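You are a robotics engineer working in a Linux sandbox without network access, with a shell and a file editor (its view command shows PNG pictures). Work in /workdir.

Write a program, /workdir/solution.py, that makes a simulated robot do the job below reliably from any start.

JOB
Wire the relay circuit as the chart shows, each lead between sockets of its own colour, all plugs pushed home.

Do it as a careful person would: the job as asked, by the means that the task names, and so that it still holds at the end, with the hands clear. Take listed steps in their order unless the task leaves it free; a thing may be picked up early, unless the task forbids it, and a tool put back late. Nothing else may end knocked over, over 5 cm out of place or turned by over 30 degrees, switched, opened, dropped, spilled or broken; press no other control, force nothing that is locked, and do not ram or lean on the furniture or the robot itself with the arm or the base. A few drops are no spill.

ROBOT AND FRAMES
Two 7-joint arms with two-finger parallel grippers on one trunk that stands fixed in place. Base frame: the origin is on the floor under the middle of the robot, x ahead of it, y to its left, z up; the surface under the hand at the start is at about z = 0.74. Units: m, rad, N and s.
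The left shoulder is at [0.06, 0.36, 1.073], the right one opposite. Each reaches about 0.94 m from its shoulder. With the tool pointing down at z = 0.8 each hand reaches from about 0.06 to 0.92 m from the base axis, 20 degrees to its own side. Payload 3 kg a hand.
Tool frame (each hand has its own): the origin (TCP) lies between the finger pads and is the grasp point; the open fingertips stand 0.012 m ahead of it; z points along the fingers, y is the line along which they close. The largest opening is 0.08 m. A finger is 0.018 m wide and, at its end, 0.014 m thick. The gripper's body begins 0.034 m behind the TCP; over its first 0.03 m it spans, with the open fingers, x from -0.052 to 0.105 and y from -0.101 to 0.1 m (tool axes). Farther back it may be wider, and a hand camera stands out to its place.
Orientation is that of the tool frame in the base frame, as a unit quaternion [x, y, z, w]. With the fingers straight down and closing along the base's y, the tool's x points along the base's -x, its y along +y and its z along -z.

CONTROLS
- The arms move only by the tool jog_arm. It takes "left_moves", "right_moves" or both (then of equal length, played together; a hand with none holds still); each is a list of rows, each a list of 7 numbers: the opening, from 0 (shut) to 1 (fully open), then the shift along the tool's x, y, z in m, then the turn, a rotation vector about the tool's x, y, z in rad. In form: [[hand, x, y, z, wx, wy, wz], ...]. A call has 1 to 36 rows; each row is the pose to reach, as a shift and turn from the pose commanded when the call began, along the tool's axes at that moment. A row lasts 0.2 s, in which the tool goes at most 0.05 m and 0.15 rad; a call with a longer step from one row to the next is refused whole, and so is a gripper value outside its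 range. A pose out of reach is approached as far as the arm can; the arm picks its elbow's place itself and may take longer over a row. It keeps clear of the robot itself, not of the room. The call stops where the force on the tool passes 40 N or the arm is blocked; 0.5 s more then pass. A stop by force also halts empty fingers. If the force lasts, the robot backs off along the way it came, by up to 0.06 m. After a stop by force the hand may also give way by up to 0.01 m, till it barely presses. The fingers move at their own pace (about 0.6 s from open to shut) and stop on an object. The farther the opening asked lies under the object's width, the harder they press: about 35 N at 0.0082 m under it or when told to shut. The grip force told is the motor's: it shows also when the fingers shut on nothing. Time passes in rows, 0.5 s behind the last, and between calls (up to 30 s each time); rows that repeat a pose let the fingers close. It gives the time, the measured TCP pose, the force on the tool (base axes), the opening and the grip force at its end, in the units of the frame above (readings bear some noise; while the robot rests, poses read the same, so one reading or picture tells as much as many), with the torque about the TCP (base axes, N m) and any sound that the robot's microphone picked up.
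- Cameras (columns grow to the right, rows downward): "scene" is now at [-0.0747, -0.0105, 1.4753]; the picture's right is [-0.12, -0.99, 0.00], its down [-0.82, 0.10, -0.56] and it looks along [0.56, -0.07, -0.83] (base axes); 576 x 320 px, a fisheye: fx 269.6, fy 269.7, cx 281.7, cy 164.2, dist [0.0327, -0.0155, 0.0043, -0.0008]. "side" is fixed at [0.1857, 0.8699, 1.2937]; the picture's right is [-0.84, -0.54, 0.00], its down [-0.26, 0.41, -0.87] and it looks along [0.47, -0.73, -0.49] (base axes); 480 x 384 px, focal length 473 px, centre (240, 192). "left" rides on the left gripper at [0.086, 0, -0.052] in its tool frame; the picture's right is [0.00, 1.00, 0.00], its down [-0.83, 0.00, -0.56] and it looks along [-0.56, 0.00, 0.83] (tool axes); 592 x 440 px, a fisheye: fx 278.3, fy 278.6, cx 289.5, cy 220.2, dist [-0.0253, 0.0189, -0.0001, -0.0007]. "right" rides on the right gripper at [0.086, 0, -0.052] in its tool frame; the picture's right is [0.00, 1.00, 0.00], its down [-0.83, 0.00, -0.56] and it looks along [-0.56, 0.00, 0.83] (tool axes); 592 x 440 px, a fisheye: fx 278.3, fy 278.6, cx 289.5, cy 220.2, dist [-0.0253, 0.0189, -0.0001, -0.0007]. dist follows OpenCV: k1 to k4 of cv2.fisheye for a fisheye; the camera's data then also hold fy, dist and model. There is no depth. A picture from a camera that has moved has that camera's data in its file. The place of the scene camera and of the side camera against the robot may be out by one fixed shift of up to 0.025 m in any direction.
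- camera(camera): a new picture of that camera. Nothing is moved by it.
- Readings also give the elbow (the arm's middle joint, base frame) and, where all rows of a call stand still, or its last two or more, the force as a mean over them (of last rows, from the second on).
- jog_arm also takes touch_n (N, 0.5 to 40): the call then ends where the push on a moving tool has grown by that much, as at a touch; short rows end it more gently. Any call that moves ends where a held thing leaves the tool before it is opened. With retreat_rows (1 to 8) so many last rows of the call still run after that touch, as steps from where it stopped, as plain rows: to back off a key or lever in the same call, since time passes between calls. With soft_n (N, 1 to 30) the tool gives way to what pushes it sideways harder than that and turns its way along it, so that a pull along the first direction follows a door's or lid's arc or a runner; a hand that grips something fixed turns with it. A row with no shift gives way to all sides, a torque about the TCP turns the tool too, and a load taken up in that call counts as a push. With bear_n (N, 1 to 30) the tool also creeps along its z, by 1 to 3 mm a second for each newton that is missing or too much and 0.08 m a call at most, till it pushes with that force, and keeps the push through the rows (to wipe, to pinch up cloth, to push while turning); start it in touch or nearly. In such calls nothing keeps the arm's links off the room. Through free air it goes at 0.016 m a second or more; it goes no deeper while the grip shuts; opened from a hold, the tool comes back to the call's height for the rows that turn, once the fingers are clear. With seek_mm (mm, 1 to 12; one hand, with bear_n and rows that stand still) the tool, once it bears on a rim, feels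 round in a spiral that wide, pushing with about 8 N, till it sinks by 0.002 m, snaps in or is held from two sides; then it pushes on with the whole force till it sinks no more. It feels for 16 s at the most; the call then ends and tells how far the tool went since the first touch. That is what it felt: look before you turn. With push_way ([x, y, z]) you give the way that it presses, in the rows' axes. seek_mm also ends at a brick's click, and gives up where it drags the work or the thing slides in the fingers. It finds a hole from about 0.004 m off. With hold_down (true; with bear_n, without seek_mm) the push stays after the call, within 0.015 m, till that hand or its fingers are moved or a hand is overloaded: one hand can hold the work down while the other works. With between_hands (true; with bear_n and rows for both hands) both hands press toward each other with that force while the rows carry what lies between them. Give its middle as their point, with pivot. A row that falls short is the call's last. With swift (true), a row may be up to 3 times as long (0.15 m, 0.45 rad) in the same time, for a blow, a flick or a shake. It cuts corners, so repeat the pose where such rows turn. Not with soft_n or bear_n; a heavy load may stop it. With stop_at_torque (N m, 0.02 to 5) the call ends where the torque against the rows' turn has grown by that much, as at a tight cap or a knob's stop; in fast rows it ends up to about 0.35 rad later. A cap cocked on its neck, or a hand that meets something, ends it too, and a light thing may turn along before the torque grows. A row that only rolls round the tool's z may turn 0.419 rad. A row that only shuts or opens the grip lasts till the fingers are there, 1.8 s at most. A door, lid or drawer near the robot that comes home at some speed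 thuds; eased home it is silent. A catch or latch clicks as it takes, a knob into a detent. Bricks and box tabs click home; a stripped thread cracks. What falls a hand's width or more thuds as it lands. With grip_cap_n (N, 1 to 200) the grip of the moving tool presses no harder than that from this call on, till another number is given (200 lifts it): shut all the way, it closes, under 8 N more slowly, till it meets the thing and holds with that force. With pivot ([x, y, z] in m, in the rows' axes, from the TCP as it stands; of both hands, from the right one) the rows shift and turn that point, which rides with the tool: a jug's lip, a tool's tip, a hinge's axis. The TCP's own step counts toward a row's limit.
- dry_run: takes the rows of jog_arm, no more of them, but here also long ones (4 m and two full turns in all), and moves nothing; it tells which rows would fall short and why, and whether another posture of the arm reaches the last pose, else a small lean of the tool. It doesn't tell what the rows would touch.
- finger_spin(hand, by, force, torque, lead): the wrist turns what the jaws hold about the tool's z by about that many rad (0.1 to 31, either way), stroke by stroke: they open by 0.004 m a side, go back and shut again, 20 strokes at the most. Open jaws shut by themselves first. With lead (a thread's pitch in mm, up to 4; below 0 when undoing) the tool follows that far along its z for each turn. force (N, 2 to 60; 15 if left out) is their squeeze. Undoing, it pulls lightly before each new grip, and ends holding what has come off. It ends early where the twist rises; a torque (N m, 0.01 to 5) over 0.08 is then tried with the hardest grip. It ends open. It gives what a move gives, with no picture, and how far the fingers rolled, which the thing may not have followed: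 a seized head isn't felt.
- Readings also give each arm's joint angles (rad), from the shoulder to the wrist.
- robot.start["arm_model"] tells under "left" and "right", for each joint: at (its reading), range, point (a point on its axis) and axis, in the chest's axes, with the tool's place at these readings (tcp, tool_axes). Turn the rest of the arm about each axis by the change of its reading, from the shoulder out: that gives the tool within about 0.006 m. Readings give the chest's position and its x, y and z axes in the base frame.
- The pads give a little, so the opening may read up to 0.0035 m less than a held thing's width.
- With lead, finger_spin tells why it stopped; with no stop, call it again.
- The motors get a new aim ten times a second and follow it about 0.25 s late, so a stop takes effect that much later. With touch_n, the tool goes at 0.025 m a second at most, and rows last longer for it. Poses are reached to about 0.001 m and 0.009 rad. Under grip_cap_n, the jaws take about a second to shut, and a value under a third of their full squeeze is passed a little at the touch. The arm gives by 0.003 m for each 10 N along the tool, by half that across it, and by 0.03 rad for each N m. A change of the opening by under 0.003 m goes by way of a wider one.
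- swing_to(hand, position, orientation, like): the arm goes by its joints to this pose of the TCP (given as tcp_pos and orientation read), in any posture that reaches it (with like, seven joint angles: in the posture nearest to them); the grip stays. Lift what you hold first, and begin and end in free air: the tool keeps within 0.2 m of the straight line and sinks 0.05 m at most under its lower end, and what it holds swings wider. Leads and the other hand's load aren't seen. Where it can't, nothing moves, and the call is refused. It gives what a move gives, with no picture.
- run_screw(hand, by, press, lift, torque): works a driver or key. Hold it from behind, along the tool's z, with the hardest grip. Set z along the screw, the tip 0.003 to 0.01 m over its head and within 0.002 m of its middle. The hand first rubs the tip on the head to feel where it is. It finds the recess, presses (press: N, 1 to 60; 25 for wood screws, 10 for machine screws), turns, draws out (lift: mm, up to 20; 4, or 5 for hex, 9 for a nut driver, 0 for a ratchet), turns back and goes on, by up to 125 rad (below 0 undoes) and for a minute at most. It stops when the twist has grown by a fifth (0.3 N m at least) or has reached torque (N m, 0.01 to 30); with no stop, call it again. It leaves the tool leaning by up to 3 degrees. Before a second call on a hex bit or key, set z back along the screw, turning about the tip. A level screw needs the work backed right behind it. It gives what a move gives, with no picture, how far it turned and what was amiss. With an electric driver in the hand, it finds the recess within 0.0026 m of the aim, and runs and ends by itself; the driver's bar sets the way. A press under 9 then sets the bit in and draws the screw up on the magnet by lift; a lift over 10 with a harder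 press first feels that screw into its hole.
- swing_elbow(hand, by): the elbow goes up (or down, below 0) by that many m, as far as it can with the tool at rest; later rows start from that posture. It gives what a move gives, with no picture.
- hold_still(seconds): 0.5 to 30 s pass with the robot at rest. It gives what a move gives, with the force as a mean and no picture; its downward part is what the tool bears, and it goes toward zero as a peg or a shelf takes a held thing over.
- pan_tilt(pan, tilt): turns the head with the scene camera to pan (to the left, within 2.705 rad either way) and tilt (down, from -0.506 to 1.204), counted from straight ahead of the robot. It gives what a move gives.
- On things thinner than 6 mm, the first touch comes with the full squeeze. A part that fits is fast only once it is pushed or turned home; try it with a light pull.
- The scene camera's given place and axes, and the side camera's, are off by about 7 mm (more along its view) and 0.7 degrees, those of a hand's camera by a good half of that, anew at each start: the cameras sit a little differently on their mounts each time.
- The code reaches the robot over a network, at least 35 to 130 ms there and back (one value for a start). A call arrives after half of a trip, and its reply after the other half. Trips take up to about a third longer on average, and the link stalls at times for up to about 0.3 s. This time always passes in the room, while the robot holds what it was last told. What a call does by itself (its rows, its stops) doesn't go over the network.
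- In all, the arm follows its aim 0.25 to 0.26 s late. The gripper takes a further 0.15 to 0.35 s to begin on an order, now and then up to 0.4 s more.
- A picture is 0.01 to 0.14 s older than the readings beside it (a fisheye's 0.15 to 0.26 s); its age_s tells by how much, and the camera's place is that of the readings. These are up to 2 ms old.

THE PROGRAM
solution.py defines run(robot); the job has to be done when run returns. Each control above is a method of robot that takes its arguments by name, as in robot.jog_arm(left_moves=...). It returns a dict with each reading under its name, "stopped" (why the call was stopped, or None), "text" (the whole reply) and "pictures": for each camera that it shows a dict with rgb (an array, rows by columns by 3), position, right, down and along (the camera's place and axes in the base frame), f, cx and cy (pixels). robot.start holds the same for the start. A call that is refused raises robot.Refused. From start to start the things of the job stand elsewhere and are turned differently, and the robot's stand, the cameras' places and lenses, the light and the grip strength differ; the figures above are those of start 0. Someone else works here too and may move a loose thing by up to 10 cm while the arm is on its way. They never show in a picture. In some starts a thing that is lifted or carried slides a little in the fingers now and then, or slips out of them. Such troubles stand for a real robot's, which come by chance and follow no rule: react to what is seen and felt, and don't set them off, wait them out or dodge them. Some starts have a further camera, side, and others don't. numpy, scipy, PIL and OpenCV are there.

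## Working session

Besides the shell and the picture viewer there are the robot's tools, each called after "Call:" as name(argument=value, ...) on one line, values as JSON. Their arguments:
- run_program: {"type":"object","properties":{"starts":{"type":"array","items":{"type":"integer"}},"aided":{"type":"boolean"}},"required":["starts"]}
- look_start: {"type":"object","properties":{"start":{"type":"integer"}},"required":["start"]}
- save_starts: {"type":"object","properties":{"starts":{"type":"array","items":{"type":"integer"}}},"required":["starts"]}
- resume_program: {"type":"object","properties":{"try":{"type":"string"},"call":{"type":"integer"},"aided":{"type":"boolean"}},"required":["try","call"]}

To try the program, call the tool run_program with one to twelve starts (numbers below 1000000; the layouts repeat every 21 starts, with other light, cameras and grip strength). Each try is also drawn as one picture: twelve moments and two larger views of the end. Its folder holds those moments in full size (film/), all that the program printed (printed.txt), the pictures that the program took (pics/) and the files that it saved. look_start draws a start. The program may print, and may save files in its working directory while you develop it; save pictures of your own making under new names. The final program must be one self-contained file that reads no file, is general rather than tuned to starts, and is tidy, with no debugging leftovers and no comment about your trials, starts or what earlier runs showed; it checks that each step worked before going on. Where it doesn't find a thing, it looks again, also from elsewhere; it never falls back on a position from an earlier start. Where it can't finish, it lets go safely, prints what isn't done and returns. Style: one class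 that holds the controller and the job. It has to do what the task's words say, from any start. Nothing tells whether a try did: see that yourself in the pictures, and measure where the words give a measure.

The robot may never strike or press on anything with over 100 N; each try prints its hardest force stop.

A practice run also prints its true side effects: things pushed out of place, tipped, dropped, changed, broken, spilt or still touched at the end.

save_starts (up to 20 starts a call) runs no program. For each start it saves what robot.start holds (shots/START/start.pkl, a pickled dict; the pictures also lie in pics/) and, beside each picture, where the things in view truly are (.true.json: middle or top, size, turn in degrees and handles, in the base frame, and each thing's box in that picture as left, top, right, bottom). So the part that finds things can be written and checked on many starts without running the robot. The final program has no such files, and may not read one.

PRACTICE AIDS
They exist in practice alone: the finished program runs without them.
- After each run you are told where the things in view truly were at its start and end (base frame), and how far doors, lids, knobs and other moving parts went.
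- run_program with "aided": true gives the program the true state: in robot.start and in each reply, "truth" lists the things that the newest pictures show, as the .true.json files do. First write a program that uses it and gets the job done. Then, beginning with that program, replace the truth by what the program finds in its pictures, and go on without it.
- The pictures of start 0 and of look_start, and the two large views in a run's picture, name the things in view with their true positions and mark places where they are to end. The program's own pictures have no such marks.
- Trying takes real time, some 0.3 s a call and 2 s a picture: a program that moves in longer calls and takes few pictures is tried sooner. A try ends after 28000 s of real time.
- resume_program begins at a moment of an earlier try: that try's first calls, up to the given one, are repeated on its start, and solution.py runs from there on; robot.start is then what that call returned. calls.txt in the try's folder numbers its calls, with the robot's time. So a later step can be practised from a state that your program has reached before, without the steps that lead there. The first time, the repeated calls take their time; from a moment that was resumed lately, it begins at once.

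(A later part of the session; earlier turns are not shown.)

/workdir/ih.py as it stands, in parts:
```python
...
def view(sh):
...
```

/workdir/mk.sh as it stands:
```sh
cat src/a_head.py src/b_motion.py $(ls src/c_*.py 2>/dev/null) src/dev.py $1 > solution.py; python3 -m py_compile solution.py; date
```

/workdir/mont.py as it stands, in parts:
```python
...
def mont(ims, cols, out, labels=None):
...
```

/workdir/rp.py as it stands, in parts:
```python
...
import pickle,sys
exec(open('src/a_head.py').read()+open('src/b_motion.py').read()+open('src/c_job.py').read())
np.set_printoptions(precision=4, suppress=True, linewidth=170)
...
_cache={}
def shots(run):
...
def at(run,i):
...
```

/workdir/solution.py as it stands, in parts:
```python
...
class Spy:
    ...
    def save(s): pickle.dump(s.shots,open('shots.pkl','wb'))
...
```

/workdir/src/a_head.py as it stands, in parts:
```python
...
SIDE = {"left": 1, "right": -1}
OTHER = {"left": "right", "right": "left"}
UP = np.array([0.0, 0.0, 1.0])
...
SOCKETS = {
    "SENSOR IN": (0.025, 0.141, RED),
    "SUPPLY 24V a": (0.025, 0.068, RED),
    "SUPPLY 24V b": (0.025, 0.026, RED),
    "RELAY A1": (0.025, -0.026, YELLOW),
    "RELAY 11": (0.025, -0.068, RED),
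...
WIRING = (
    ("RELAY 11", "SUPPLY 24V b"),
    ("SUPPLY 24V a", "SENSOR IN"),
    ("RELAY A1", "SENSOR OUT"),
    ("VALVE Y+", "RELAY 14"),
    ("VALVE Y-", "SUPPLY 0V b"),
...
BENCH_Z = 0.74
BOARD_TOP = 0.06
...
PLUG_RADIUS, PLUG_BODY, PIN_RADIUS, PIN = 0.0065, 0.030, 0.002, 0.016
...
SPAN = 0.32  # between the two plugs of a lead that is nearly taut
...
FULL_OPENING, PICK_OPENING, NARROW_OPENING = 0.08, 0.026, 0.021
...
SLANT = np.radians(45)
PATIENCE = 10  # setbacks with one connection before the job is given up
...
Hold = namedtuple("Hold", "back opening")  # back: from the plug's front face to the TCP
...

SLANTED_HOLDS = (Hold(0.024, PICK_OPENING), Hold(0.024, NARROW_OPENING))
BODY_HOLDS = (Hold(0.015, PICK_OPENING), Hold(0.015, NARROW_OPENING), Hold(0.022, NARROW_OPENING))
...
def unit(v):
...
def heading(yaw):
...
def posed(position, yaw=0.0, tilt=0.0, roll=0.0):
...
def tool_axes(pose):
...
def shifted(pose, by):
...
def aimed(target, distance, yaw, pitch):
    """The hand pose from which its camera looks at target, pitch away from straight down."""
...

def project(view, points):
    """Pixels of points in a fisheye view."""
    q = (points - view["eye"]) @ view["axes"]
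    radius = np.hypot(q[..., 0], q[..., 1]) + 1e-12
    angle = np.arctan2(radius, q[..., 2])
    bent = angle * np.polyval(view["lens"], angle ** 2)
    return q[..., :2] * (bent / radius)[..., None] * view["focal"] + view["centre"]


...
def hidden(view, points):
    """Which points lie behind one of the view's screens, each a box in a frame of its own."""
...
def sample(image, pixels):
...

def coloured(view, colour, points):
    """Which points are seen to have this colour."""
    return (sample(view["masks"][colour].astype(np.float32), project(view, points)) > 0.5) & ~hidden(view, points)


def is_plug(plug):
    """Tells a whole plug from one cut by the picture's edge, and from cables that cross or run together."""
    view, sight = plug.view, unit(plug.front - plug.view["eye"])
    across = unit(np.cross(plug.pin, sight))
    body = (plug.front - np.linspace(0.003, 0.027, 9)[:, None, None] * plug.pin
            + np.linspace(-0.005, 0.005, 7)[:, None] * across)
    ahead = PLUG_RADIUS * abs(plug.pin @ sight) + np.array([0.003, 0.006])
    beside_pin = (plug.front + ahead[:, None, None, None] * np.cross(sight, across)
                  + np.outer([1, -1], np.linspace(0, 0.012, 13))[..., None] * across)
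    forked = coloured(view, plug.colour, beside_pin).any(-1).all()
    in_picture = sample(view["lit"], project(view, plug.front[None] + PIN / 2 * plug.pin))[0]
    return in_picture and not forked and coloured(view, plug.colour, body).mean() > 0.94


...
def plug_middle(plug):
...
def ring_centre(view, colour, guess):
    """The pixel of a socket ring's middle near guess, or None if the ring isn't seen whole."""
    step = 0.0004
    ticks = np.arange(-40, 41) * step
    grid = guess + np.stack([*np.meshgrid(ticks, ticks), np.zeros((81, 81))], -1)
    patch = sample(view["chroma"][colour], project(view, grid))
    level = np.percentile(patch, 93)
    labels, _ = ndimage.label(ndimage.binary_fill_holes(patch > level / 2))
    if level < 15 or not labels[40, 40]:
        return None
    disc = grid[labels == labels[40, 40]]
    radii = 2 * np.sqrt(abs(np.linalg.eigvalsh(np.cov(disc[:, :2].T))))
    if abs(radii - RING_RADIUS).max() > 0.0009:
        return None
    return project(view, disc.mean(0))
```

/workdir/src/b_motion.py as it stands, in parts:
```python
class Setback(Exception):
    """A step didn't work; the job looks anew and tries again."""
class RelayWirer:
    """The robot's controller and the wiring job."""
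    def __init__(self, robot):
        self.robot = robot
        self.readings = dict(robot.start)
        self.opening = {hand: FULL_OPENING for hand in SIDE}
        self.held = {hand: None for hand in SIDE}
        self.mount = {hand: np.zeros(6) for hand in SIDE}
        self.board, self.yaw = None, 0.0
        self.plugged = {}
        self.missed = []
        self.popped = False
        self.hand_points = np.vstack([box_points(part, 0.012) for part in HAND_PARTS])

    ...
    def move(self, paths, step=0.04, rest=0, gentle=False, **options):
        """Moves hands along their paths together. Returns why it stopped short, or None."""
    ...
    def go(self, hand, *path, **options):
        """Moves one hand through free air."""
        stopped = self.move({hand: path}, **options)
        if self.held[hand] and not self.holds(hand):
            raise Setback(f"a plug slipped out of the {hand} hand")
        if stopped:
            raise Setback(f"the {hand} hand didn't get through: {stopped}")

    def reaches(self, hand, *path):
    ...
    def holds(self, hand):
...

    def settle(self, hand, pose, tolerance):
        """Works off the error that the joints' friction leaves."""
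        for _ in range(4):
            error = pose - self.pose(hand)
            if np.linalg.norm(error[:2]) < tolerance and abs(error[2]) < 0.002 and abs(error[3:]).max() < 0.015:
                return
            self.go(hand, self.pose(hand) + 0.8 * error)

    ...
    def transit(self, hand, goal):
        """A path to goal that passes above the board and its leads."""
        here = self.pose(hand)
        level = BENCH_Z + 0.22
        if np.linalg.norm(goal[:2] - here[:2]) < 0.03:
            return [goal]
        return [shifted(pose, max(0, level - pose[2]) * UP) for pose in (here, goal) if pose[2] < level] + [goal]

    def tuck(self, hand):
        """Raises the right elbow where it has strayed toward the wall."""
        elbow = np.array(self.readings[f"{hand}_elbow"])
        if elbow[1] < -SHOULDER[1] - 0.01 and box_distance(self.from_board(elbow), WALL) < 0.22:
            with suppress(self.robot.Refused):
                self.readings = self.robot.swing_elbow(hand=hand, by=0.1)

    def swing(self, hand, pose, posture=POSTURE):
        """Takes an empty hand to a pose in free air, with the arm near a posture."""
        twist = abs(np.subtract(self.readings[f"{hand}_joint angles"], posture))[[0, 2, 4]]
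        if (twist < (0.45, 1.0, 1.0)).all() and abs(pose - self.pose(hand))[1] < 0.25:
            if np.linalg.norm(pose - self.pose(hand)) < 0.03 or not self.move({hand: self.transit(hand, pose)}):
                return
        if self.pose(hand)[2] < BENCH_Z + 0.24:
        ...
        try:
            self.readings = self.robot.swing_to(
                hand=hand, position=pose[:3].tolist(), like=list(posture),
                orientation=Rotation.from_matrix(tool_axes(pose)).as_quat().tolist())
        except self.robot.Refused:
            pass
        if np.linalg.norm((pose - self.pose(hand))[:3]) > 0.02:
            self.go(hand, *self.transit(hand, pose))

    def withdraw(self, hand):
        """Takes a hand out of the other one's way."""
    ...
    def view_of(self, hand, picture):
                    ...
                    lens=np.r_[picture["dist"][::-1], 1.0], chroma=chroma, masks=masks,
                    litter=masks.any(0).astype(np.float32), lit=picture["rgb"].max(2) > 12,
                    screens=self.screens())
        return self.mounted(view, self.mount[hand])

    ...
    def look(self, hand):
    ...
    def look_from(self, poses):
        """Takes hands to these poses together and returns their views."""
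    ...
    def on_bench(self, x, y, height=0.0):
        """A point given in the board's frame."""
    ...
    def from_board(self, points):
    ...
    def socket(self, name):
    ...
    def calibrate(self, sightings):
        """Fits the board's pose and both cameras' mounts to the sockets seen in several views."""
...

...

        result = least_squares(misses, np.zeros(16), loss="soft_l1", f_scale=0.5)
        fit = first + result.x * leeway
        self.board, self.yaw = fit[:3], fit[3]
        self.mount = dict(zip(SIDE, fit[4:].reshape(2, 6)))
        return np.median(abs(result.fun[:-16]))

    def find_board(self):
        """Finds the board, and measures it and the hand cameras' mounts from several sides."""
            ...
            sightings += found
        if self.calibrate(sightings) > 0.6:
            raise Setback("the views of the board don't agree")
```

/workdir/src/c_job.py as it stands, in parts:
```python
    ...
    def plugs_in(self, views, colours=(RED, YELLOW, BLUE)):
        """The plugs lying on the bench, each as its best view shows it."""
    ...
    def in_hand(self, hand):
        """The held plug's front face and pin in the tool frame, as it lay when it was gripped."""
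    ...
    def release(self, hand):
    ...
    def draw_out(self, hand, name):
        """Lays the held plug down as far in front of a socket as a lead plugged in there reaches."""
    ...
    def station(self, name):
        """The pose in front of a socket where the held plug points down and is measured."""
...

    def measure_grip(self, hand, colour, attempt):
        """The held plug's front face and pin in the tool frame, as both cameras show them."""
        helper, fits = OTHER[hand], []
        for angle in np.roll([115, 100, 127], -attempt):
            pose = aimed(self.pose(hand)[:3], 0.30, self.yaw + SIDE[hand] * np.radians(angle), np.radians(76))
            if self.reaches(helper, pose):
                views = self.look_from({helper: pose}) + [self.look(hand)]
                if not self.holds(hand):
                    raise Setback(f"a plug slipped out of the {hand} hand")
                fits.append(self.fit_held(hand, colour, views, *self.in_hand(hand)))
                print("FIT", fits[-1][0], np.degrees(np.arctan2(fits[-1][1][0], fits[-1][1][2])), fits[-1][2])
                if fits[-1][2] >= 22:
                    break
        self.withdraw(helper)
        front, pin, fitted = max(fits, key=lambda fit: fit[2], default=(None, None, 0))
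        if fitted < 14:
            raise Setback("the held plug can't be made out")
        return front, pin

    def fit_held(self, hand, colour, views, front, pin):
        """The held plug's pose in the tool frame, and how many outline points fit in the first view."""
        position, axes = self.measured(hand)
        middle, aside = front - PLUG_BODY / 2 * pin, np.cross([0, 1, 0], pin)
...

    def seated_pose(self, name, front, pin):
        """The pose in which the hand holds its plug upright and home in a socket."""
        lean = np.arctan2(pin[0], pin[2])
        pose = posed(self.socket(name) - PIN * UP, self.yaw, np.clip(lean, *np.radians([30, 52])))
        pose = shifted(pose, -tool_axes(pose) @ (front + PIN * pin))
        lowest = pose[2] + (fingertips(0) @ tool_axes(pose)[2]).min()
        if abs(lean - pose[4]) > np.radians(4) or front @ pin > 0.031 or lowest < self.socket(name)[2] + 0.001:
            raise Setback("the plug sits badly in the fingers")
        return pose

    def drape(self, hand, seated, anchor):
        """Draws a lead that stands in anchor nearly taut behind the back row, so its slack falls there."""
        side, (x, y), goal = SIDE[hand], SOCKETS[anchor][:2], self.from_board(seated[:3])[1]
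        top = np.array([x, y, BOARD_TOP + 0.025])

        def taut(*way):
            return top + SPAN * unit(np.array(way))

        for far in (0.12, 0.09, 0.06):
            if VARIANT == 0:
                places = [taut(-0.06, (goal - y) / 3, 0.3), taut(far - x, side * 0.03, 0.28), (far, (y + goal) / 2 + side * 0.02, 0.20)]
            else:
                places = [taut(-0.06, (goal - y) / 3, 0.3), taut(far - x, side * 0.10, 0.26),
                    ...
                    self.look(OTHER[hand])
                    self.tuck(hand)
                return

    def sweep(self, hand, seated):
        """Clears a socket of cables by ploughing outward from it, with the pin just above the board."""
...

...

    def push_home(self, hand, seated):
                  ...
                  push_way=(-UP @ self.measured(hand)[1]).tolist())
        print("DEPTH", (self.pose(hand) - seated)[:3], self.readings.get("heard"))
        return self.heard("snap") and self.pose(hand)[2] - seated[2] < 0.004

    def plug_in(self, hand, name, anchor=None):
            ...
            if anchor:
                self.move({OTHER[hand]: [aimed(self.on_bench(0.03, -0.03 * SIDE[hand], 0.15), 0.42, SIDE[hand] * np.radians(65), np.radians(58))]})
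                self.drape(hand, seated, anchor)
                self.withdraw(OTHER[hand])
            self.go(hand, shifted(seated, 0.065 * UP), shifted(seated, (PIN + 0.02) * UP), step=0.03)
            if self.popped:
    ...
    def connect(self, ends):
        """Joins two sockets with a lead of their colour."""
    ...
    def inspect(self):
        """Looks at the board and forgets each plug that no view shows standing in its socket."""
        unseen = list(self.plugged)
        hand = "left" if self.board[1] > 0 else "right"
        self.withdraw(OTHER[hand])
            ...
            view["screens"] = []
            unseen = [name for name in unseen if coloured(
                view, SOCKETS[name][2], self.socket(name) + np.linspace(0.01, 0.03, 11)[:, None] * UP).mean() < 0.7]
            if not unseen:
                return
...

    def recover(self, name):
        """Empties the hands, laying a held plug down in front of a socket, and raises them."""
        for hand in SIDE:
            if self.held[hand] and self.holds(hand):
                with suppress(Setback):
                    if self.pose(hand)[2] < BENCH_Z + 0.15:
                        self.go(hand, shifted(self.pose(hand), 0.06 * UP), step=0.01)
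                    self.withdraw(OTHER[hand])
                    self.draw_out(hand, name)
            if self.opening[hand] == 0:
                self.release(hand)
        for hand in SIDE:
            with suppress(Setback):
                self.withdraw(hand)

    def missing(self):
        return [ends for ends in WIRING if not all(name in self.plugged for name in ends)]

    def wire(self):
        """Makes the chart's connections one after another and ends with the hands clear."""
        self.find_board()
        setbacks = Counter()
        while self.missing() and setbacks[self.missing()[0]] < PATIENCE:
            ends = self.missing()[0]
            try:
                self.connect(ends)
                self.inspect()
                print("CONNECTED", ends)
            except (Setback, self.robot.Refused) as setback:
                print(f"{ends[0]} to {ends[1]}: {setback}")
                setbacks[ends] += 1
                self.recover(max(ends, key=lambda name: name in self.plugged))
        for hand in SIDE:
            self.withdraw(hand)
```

```bash
cd /workdir && grep -h " pop" runs/01[013]_start*/log.txt | cut -c1-150 | head; python3 - <<'EOF'
import re
def sub(path, old, new, count=1):
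    s=open(path).read()
    assert s.count(old)>=1, (path, old)
    assert count!=1 or s.count(old)==1, (path, old, s.count(old))
    open(path,'w').write(s.replace(old,new))
A,B,C='src/a_head.py','src/b_motion.py','src/c_job.py'
sub(A,'SLANTED_HOLDS = (Hold(0.024, PICK_OPENING), Hold(0.024, NARROW_OPENING))','SLANTED_HOLDS = (Hold(0.022, PICK_OPENING), Hold(0.022, NARROW_OPENING))')
sub(A,'''def coloured(view, colour, points):
    """Which points are seen to have this colour."""
    return (sample(view["masks"][colour].astype(np.float32), project(view, points)) > 0.5) & ~hidden(view, points)
''','''def in_mask(view, mask, points):
    """Which points are seen within a mask of the view's pixels."""
    return (sample(mask.astype(np.float32), project(view, points)) > 0.5) & ~hidden(view, points)
''')
sub(A,'''    forked = coloured(view, plug.colour, beside_pin).any(-1).all()
    in_picture = sample(view["lit"], project(view, plug.front[None] + PIN / 2 * plug.pin))[0]
    return in_picture and not forked and coloured(view, plug.colour, body).mean() > 0.94
''','''    own = view["masks"][plug.colour]
    others = ndimage.binary_dilation(view["masks"].any(0) & ~own, iterations=2)
    forked = in_mask(view, own, beside_pin).any(-1).all()
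    whole = in_mask(view, own, body).mean() > 0.65 and in_mask(view, own | others, body).mean() > 0.94
    in_picture = sample(view["lit"], project(view, plug.front[None] + PIN / 2 * plug.pin))[0] > 0.5
    return whole and in_picture and not forked
''')
sub(A,'''    if level < 15 or not labels[40, 40]:
        return None
    disc = grid[labels == labels[40, 40]]
''','''    disc = grid[labels == labels[40, 40]]
    if level < 15 or not labels[40, 40] or len(disc) < 100:
        return None
''')
sub(A,'''def project(view, points):''','''def lean_of(pin):
    """The hand's tilt at which a pin, given in the tool frame, points straight down."""
    return np.arctan2(pin[0], pin[2])


def sits_well(front, pin):
    """Tells if a plug held like this can go home with the fingers and the palm clear of the board."""
    return np.radians(26) < lean_of(pin) < np.radians(56) and 0.016 < front @ pin < 0.031


def project(view, points):''')
sub(B,'''                    litter=masks.any(0).astype(np.float32), lit=picture["rgb"].max(2) > 12,
                    screens=self.screens())''','''                    litter=masks.any(0).astype(np.float32), screens=self.screens(),
                    lit=(picture["rgb"].max(2) > 12).astype(np.float32))''')
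s=open(B).read(); i=s.index('    def tuck('); j=s.index('    def swing('); open(B,'w').write(s[:i]+s[j:])
sub(B,'''        try:
            self.readings = self.robot.swing_to(
                hand=hand, position=pose[:3].tolist(), like=list(posture),
                orientation=Rotation.from_matrix(tool_axes(pose)).as_quat().tolist())
        except self.robot.Refused:
            pass
''','''        with suppress(self.robot.Refused):
            self.readings = self.robot.swing_to(
                hand=hand, position=pose[:3].tolist(), like=list(posture),
                orientation=Rotation.from_matrix(tool_axes(pose)).as_quat().tolist())
''')
sub(B,'''        fit = first + result.x * leeway
        self.board, self.yaw = fit[:3], fit[3]
        self.mount = dict(zip(SIDE, fit[4:].reshape(2, 6)))
        return np.median(abs(result.fun[:-16]))
''','''        if np.median(abs(result.fun[:-16])) > 0.6:
            raise Setback("the views of the board don't agree")
        fit = first + result.x * leeway
        self.board, self.yaw = fit[:3], fit[3]
        self.mount = dict(zip(SIDE, fit[4:].reshape(2, 6)))
''')
sub(B,'''        if self.calibrate(sightings) > 0.6:
            raise Setback("the views of the board don't agree")
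''','''        self.calibrate(sightings)
''')
s=open(C).read()
i=s.index('    def measure_grip('); j=s.index('    def fit_held(')
s=s[:i]+'''    def measure_grip(self, hand, colour, attempt):
        """The held plug's front face and pin in the tool frame, as both cameras show them."""
        helper, fits = OTHER[hand], []
        for angle in np.roll([115, 100, 127], -attempt):
            pose = aimed(self.pose(hand)[:3], 0.30, self.yaw + SIDE[hand] * np.radians(angle), np.radians(76))
            if self.reaches(helper, pose):
                views = self.look_from({helper: pose}) + [self.look(hand)]
                self.check_hold(hand)
                front, pin, fitted = self.fit_held(hand, colour, views, *self.in_hand(hand))
                if fitted >= 14:
                    fits.append((fitted + 6 * sits_well(front, pin), front, pin))
                if fitted >= 22 and sits_well(front, pin):
                    break
        self.withdraw(helper)
        if not fits:
            raise Setback("the held plug can't be made out")
        _, front, pin = max(fits, key=lambda fit: fit[0])
        if not sits_well(front, pin):
            raise Setback("the plug sits badly in the fingers")
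        return front, pin

'''+s[j:]
i=s.index('    def seated_pose('); j=s.index('    def sweep(')
s=s[:i]+'''    def seated_pose(self, name, front, pin):
        """The pose in which the hand holds its plug upright and home in a socket."""
        pose = posed(self.socket(name) - PIN * UP, self.yaw, np.clip(lean_of(pin), *np.radians([30, 52])))
        return shifted(pose, -tool_axes(pose) @ (front + PIN * pin))

    def drape(self, hand, seated, anchor):
        """Draws a lead that stands in anchor nearly taut behind the back row, so its slack falls there."""
        side, (x, y), goal = SIDE[hand], SOCKETS[anchor][:2], self.from_board(seated[:3])[1]

        def taut(*way):
            return np.array([x, y, BOARD_TOP + 0.025]) + SPAN * unit(np.array(way))

        for far in (0.12, 0.09, 0.06):
            places = (taut(-0.06, (goal - y) / 3, 0.3), taut(far - x, 0.03 * side, 0.28),
                      (far, (y + goal) / 2 + 0.02 * side, 0.20))
            path = [posed(self.on_bench(*place), *seated[3:5]) for place in places]
            if self.reaches(hand, *(shifted(pose, 0.015 * heading(self.yaw)) for pose in path)):
                for pose in path + [shifted(seated, 0.10 * UP)]:
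                    self.go(hand, pose, step=0.03)
                return

'''+s[j:]
open(C,'w').write(s)
sub(C,'''        print("DEPTH", (self.pose(hand) - seated)[:3], self.readings.get("heard"))
''','')
sub(C,'''        here = self.pose(hand)
        path = [posed(np.r_[here[:2], BENCH_Z + 0.12], here[3], -SLANT / 2)]
        for attempt in range(3):
            self.go(hand, *path, self.station(name), step=0.03)
            self.tuck(hand)
''','''        here, station = self.pose(hand), self.station(name)
        # Tilting over closer to the shoulder would fold the arm and swing its elbow out.
        path = [posed(np.r_[here[:2], BENCH_Z + 0.12], here[3], -SLANT / 2), posed(station[:3], self.yaw)]
        for attempt in range(3):
            self.go(hand, *path, station, step=0.03)
''')
sub(C,'''                self.move({OTHER[hand]: [aimed(self.on_bench(0.03, -0.03 * SIDE[hand], 0.15), 0.42, SIDE[hand] * np.radians(65), np.radians(58))]})
                self.drape(hand, seated, anchor)
                self.withdraw(OTHER[hand])
''','''                self.drape(hand, seated, anchor)
''')
sub(C,'''        self.tuck(hand)
''','')
sub(C,'''            unseen = [name for name in unseen if coloured(
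                view, SOCKETS[name][2], self.socket(name) + np.linspace(0.01, 0.03, 11)[:, None] * UP).mean() < 0.7]
''','''            unseen = [name for name in unseen
                      if in_mask(view, view["masks"][SOCKETS[name][2]], self.socket(name) + body).mean() < 0.7]
''')
sub(C,'''        unseen = list(self.plugged)
''','''        unseen, body = list(self.plugged), np.linspace(0.01, 0.03, 11)[:, None] * UP
''')
sub(B,'''        if self.held[hand] and not self.holds(hand):
            raise Setback(f"a plug slipped out of the {hand} hand")
        if stopped:''','''        self.check_hold(hand)
        if stopped:''')
sub(B,'''    def settle(self''','''    def check_hold(self, hand):
        if self.held[hand] and not self.holds(hand):
            raise Setback(f"a plug slipped out of the {hand} hand")

    def settle(self''')
s=open(C).read()
i=s.index('    def recover(')
s=s[:i]+'''    def recover(self, name):
        """Empties the hands, laying a held plug down in front of a socket, and raises them."""
        for hand in SIDE:
            if self.held[hand] and self.holds(hand):
                with suppress(*self.troubles):
                    if self.pose(hand)[2] < BENCH_Z + 0.15:
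                        self.go(hand, shifted(self.pose(hand), 0.06 * UP), step=0.01)
                    self.withdraw(OTHER[hand])
                    self.draw_out(hand, name)
            if self.opening[hand] == 0:
                self.release(hand)
        self.clear_hands()

    def clear_hands(self):
        for hand in SIDE:
            with suppress(*self.troubles):
                self.withdraw(hand)

    def missing(self):
        return [ends for ends in WIRING if not all(name in self.plugged for name in ends)]

    def wire(self):
        """Makes the chart's connections one after another and ends with the hands clear."""
        setbacks = Counter()
        while self.missing() and setbacks[self.missing()[0]] < PATIENCE:
            ends = self.missing()[0]
            try:
                self.connect(ends)
                self.inspect()
            except self.troubles as trouble:
                print(f"{ends[0]} to {ends[1]}: {trouble}")
                setbacks[ends] += 1
                self.recover(max(ends, key=lambda name: name in self.plugged))
        self.clear_hands()

    def work(self):
        """Does the job and says what is left undone."""
        for _ in range(3):
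            try:
                self.find_board()
            except self.troubles as trouble:
                print(f"Finding the board: {trouble}")
            else:
                self.wire()
                break
        for ends in self.missing():
            print(f"Not done: {ends[0]} to {ends[1]}")
        if not self.missing():
            print("All six leads are plugged in.")


def run(robot):
    RelayWirer(robot).work()
'''
open(C,'w').write(s)
sub(B,'''        self.robot = robot
''','''        self.robot = robot
        self.troubles = (Setback, robot.Refused)
''')
EOF
cat > e8.py <<'EOF'
def run(robot):
    import builtins
    log=open('log.txt','w'); real=builtins.print
    def both(*a,**k):
        real(*a,**k,file=log); log.flush()
        if a and not str(a[0]).startswith(('   ','FIT','DEPTH','CONN','DRAPE')): real(*[str(x)[:700] for x in a])
    globals()['print']=both
    globals().update(PATIENCE=6)
    class W(RelayWirer):
        def fit_held(s,*a):
            r=RelayWirer.fit_held(s,*a); print('FIT',r[0],np.degrees(lean_of(r[1])),r[2]); return r
        def push_home(s,hand,seated):
            r=RelayWirer.push_home(s,hand,seated); print('DEPTH',(s.pose(hand)-seated)[:3],s.readings.get('heard')); return r
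        def inspect(s):
            RelayWirer.inspect(s); print('CONNECTED',len(s.plugged))
    robot=Spy(robot); w=W(robot); robot.w=w
    try:
        w.work()
    except Exception:
        print(traceback.format_exc()[-600:])
    print('plugged',len(w.plugged),'real %.0f'%(time.time()-robot.t0))
    robot.save()
EOF
sh mk.sh e8.py; python3 -m pyflakes solution.py 2>/dev/null | head; grep -n "coloured(" src/*.py
cat > x.py <<'EOF'
from rp import *
import rp
# candidates newly accepted because other colours may cross the body
ims=[];lab=[];n=0
for st in (4,2,14,1):
    run=f'013_start{st}'
    for i,s in enumerate(shots(run)):
        if not any(k in s['tag'] for k in('stage','take','look_closely')): continue
        w,v,s=at(run,i)
        for p in w.plugs_in([v]):
            n+=1
            sight=unit(p.front-v['eye']); across=unit(np.cross(p.pin,sight))
            body=(p.front-np.linspace(0.003,0.027,9)[:,None,None]*p.pin+np.linspace(-0.005,0.005,7)[:,None]*across)
            f=in_mask(v,v['masks'][p.colour],body).mean()
            if f<=0.94:
                u=project(v,plug_middle(p)).round().astype(int); r=int(0.045*278/np.linalg.norm(p.front-v['eye']))
                im=cv2.copyMakeBorder(np.ascontiguousarray(v['rgb'][:,:,::-1]),r,r,r,r,0)[u[1]:u[1]+2*r,u[0]:u[0]+2*r]
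                im=cv2.resize(im,(150,150),interpolation=cv2.INTER_CUBIC)
                q=((project(v,np.array([p.front-0.03*p.pin,p.front]))-u+r+.5)*75/r).astype(int)
                cv2.line(im,tuple(q[0]),tuple(q[1]),(255,255,255),1); cv2.circle(im,tuple(q[1]),2,(0,255,0),-1)
                ims.append(im); lab.append('%d/%d %.2f f%.2f'%(st,i,p.score,f))
print(n,len(ims)); mont(ims[:60],10,'v/a.png',lab[:60])
EOF
time python3 x.py
```

```text
   [279] unplug t=483.8 real 8/918 L9 [0.6638, 0.0884, 0.8482] F[-0.7, -0.6, 0.5] op11.9 elb0.31 q[0.1, 0.6, 0.3, -1.8, 0.3]  pop
   [348] unplug t=596.7 real 5/1119 R9 [0.6616, -0.2212, 0.8489] F[-0.9, 0.8, -1.0] op11.7 elb-0.52 q[-0.9, 0.9, 1.1, -2.3, 0.7]  pop
   [908] unplug t=1764.5 real 7/3425 L9 [0.6124, -0.0049, 0.8472] F[-0.5, -0.1, -0.3] op12.2 elb0.07 q[1.6, 1.0, -1.1, -0.4, -0.2]  pop stops so far:1
   [564] unplug t=1118.4 real 8/1883 R9 [0.6194, -0.1068, 0.8513] F[0.4, 0.0, 0.6] op12.2 elb-0.3 q[0.2, 0.5, 0.1, -1.5, 0.2]  pop
   [633] unplug t=1266.7 real 9/2186 R9 [0.6152, -0.1061, 0.8498] F[0.1, 0.1, 0.2] op12.2 elb-0.35 q[-0.1, 0.5, 0.6, -1.9, 0.4]  pop
   [713] unplug t=1421.2 real 5/2457 R9 [0.6158, -0.1062, 0.8503] F[0.1, -0.5, -0.3] op12.2 elb-0.15 q[1.2, 0.7, -0.8, -0.2, -0.3]  pop
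   [823] unplug t=1648.6 real 8/2877 R9 [0.6103, -0.1064, 0.8487] F[0.8, 0.4, 0.7] op11.9 elb-0.11 q[1.4, 0.8, -0.8, 0.1, -0.4]  pop
   [889] unplug t=1776.8 real 7/3129 R9 [0.6155, -0.1049, 0.8504] F[0.2, -0.7, -1.1] op12.7 elb-0.34 q[-0.1, 0.5, 0.5, -1.9, 0.4]  pop
   [1062] unplug t=2126.1 real 7/3967 R9 [0.6126, -0.1056, 0.8489] F[-0.9, 0.9, -0.7] op12.0 elb-0.12 q[1.3, 0.8, -0.8, 0.1, -0.5]  pop
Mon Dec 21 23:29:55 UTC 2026
1099 17
real	1m52.020s
user	1m49.357s
sys	0m1.736s
```

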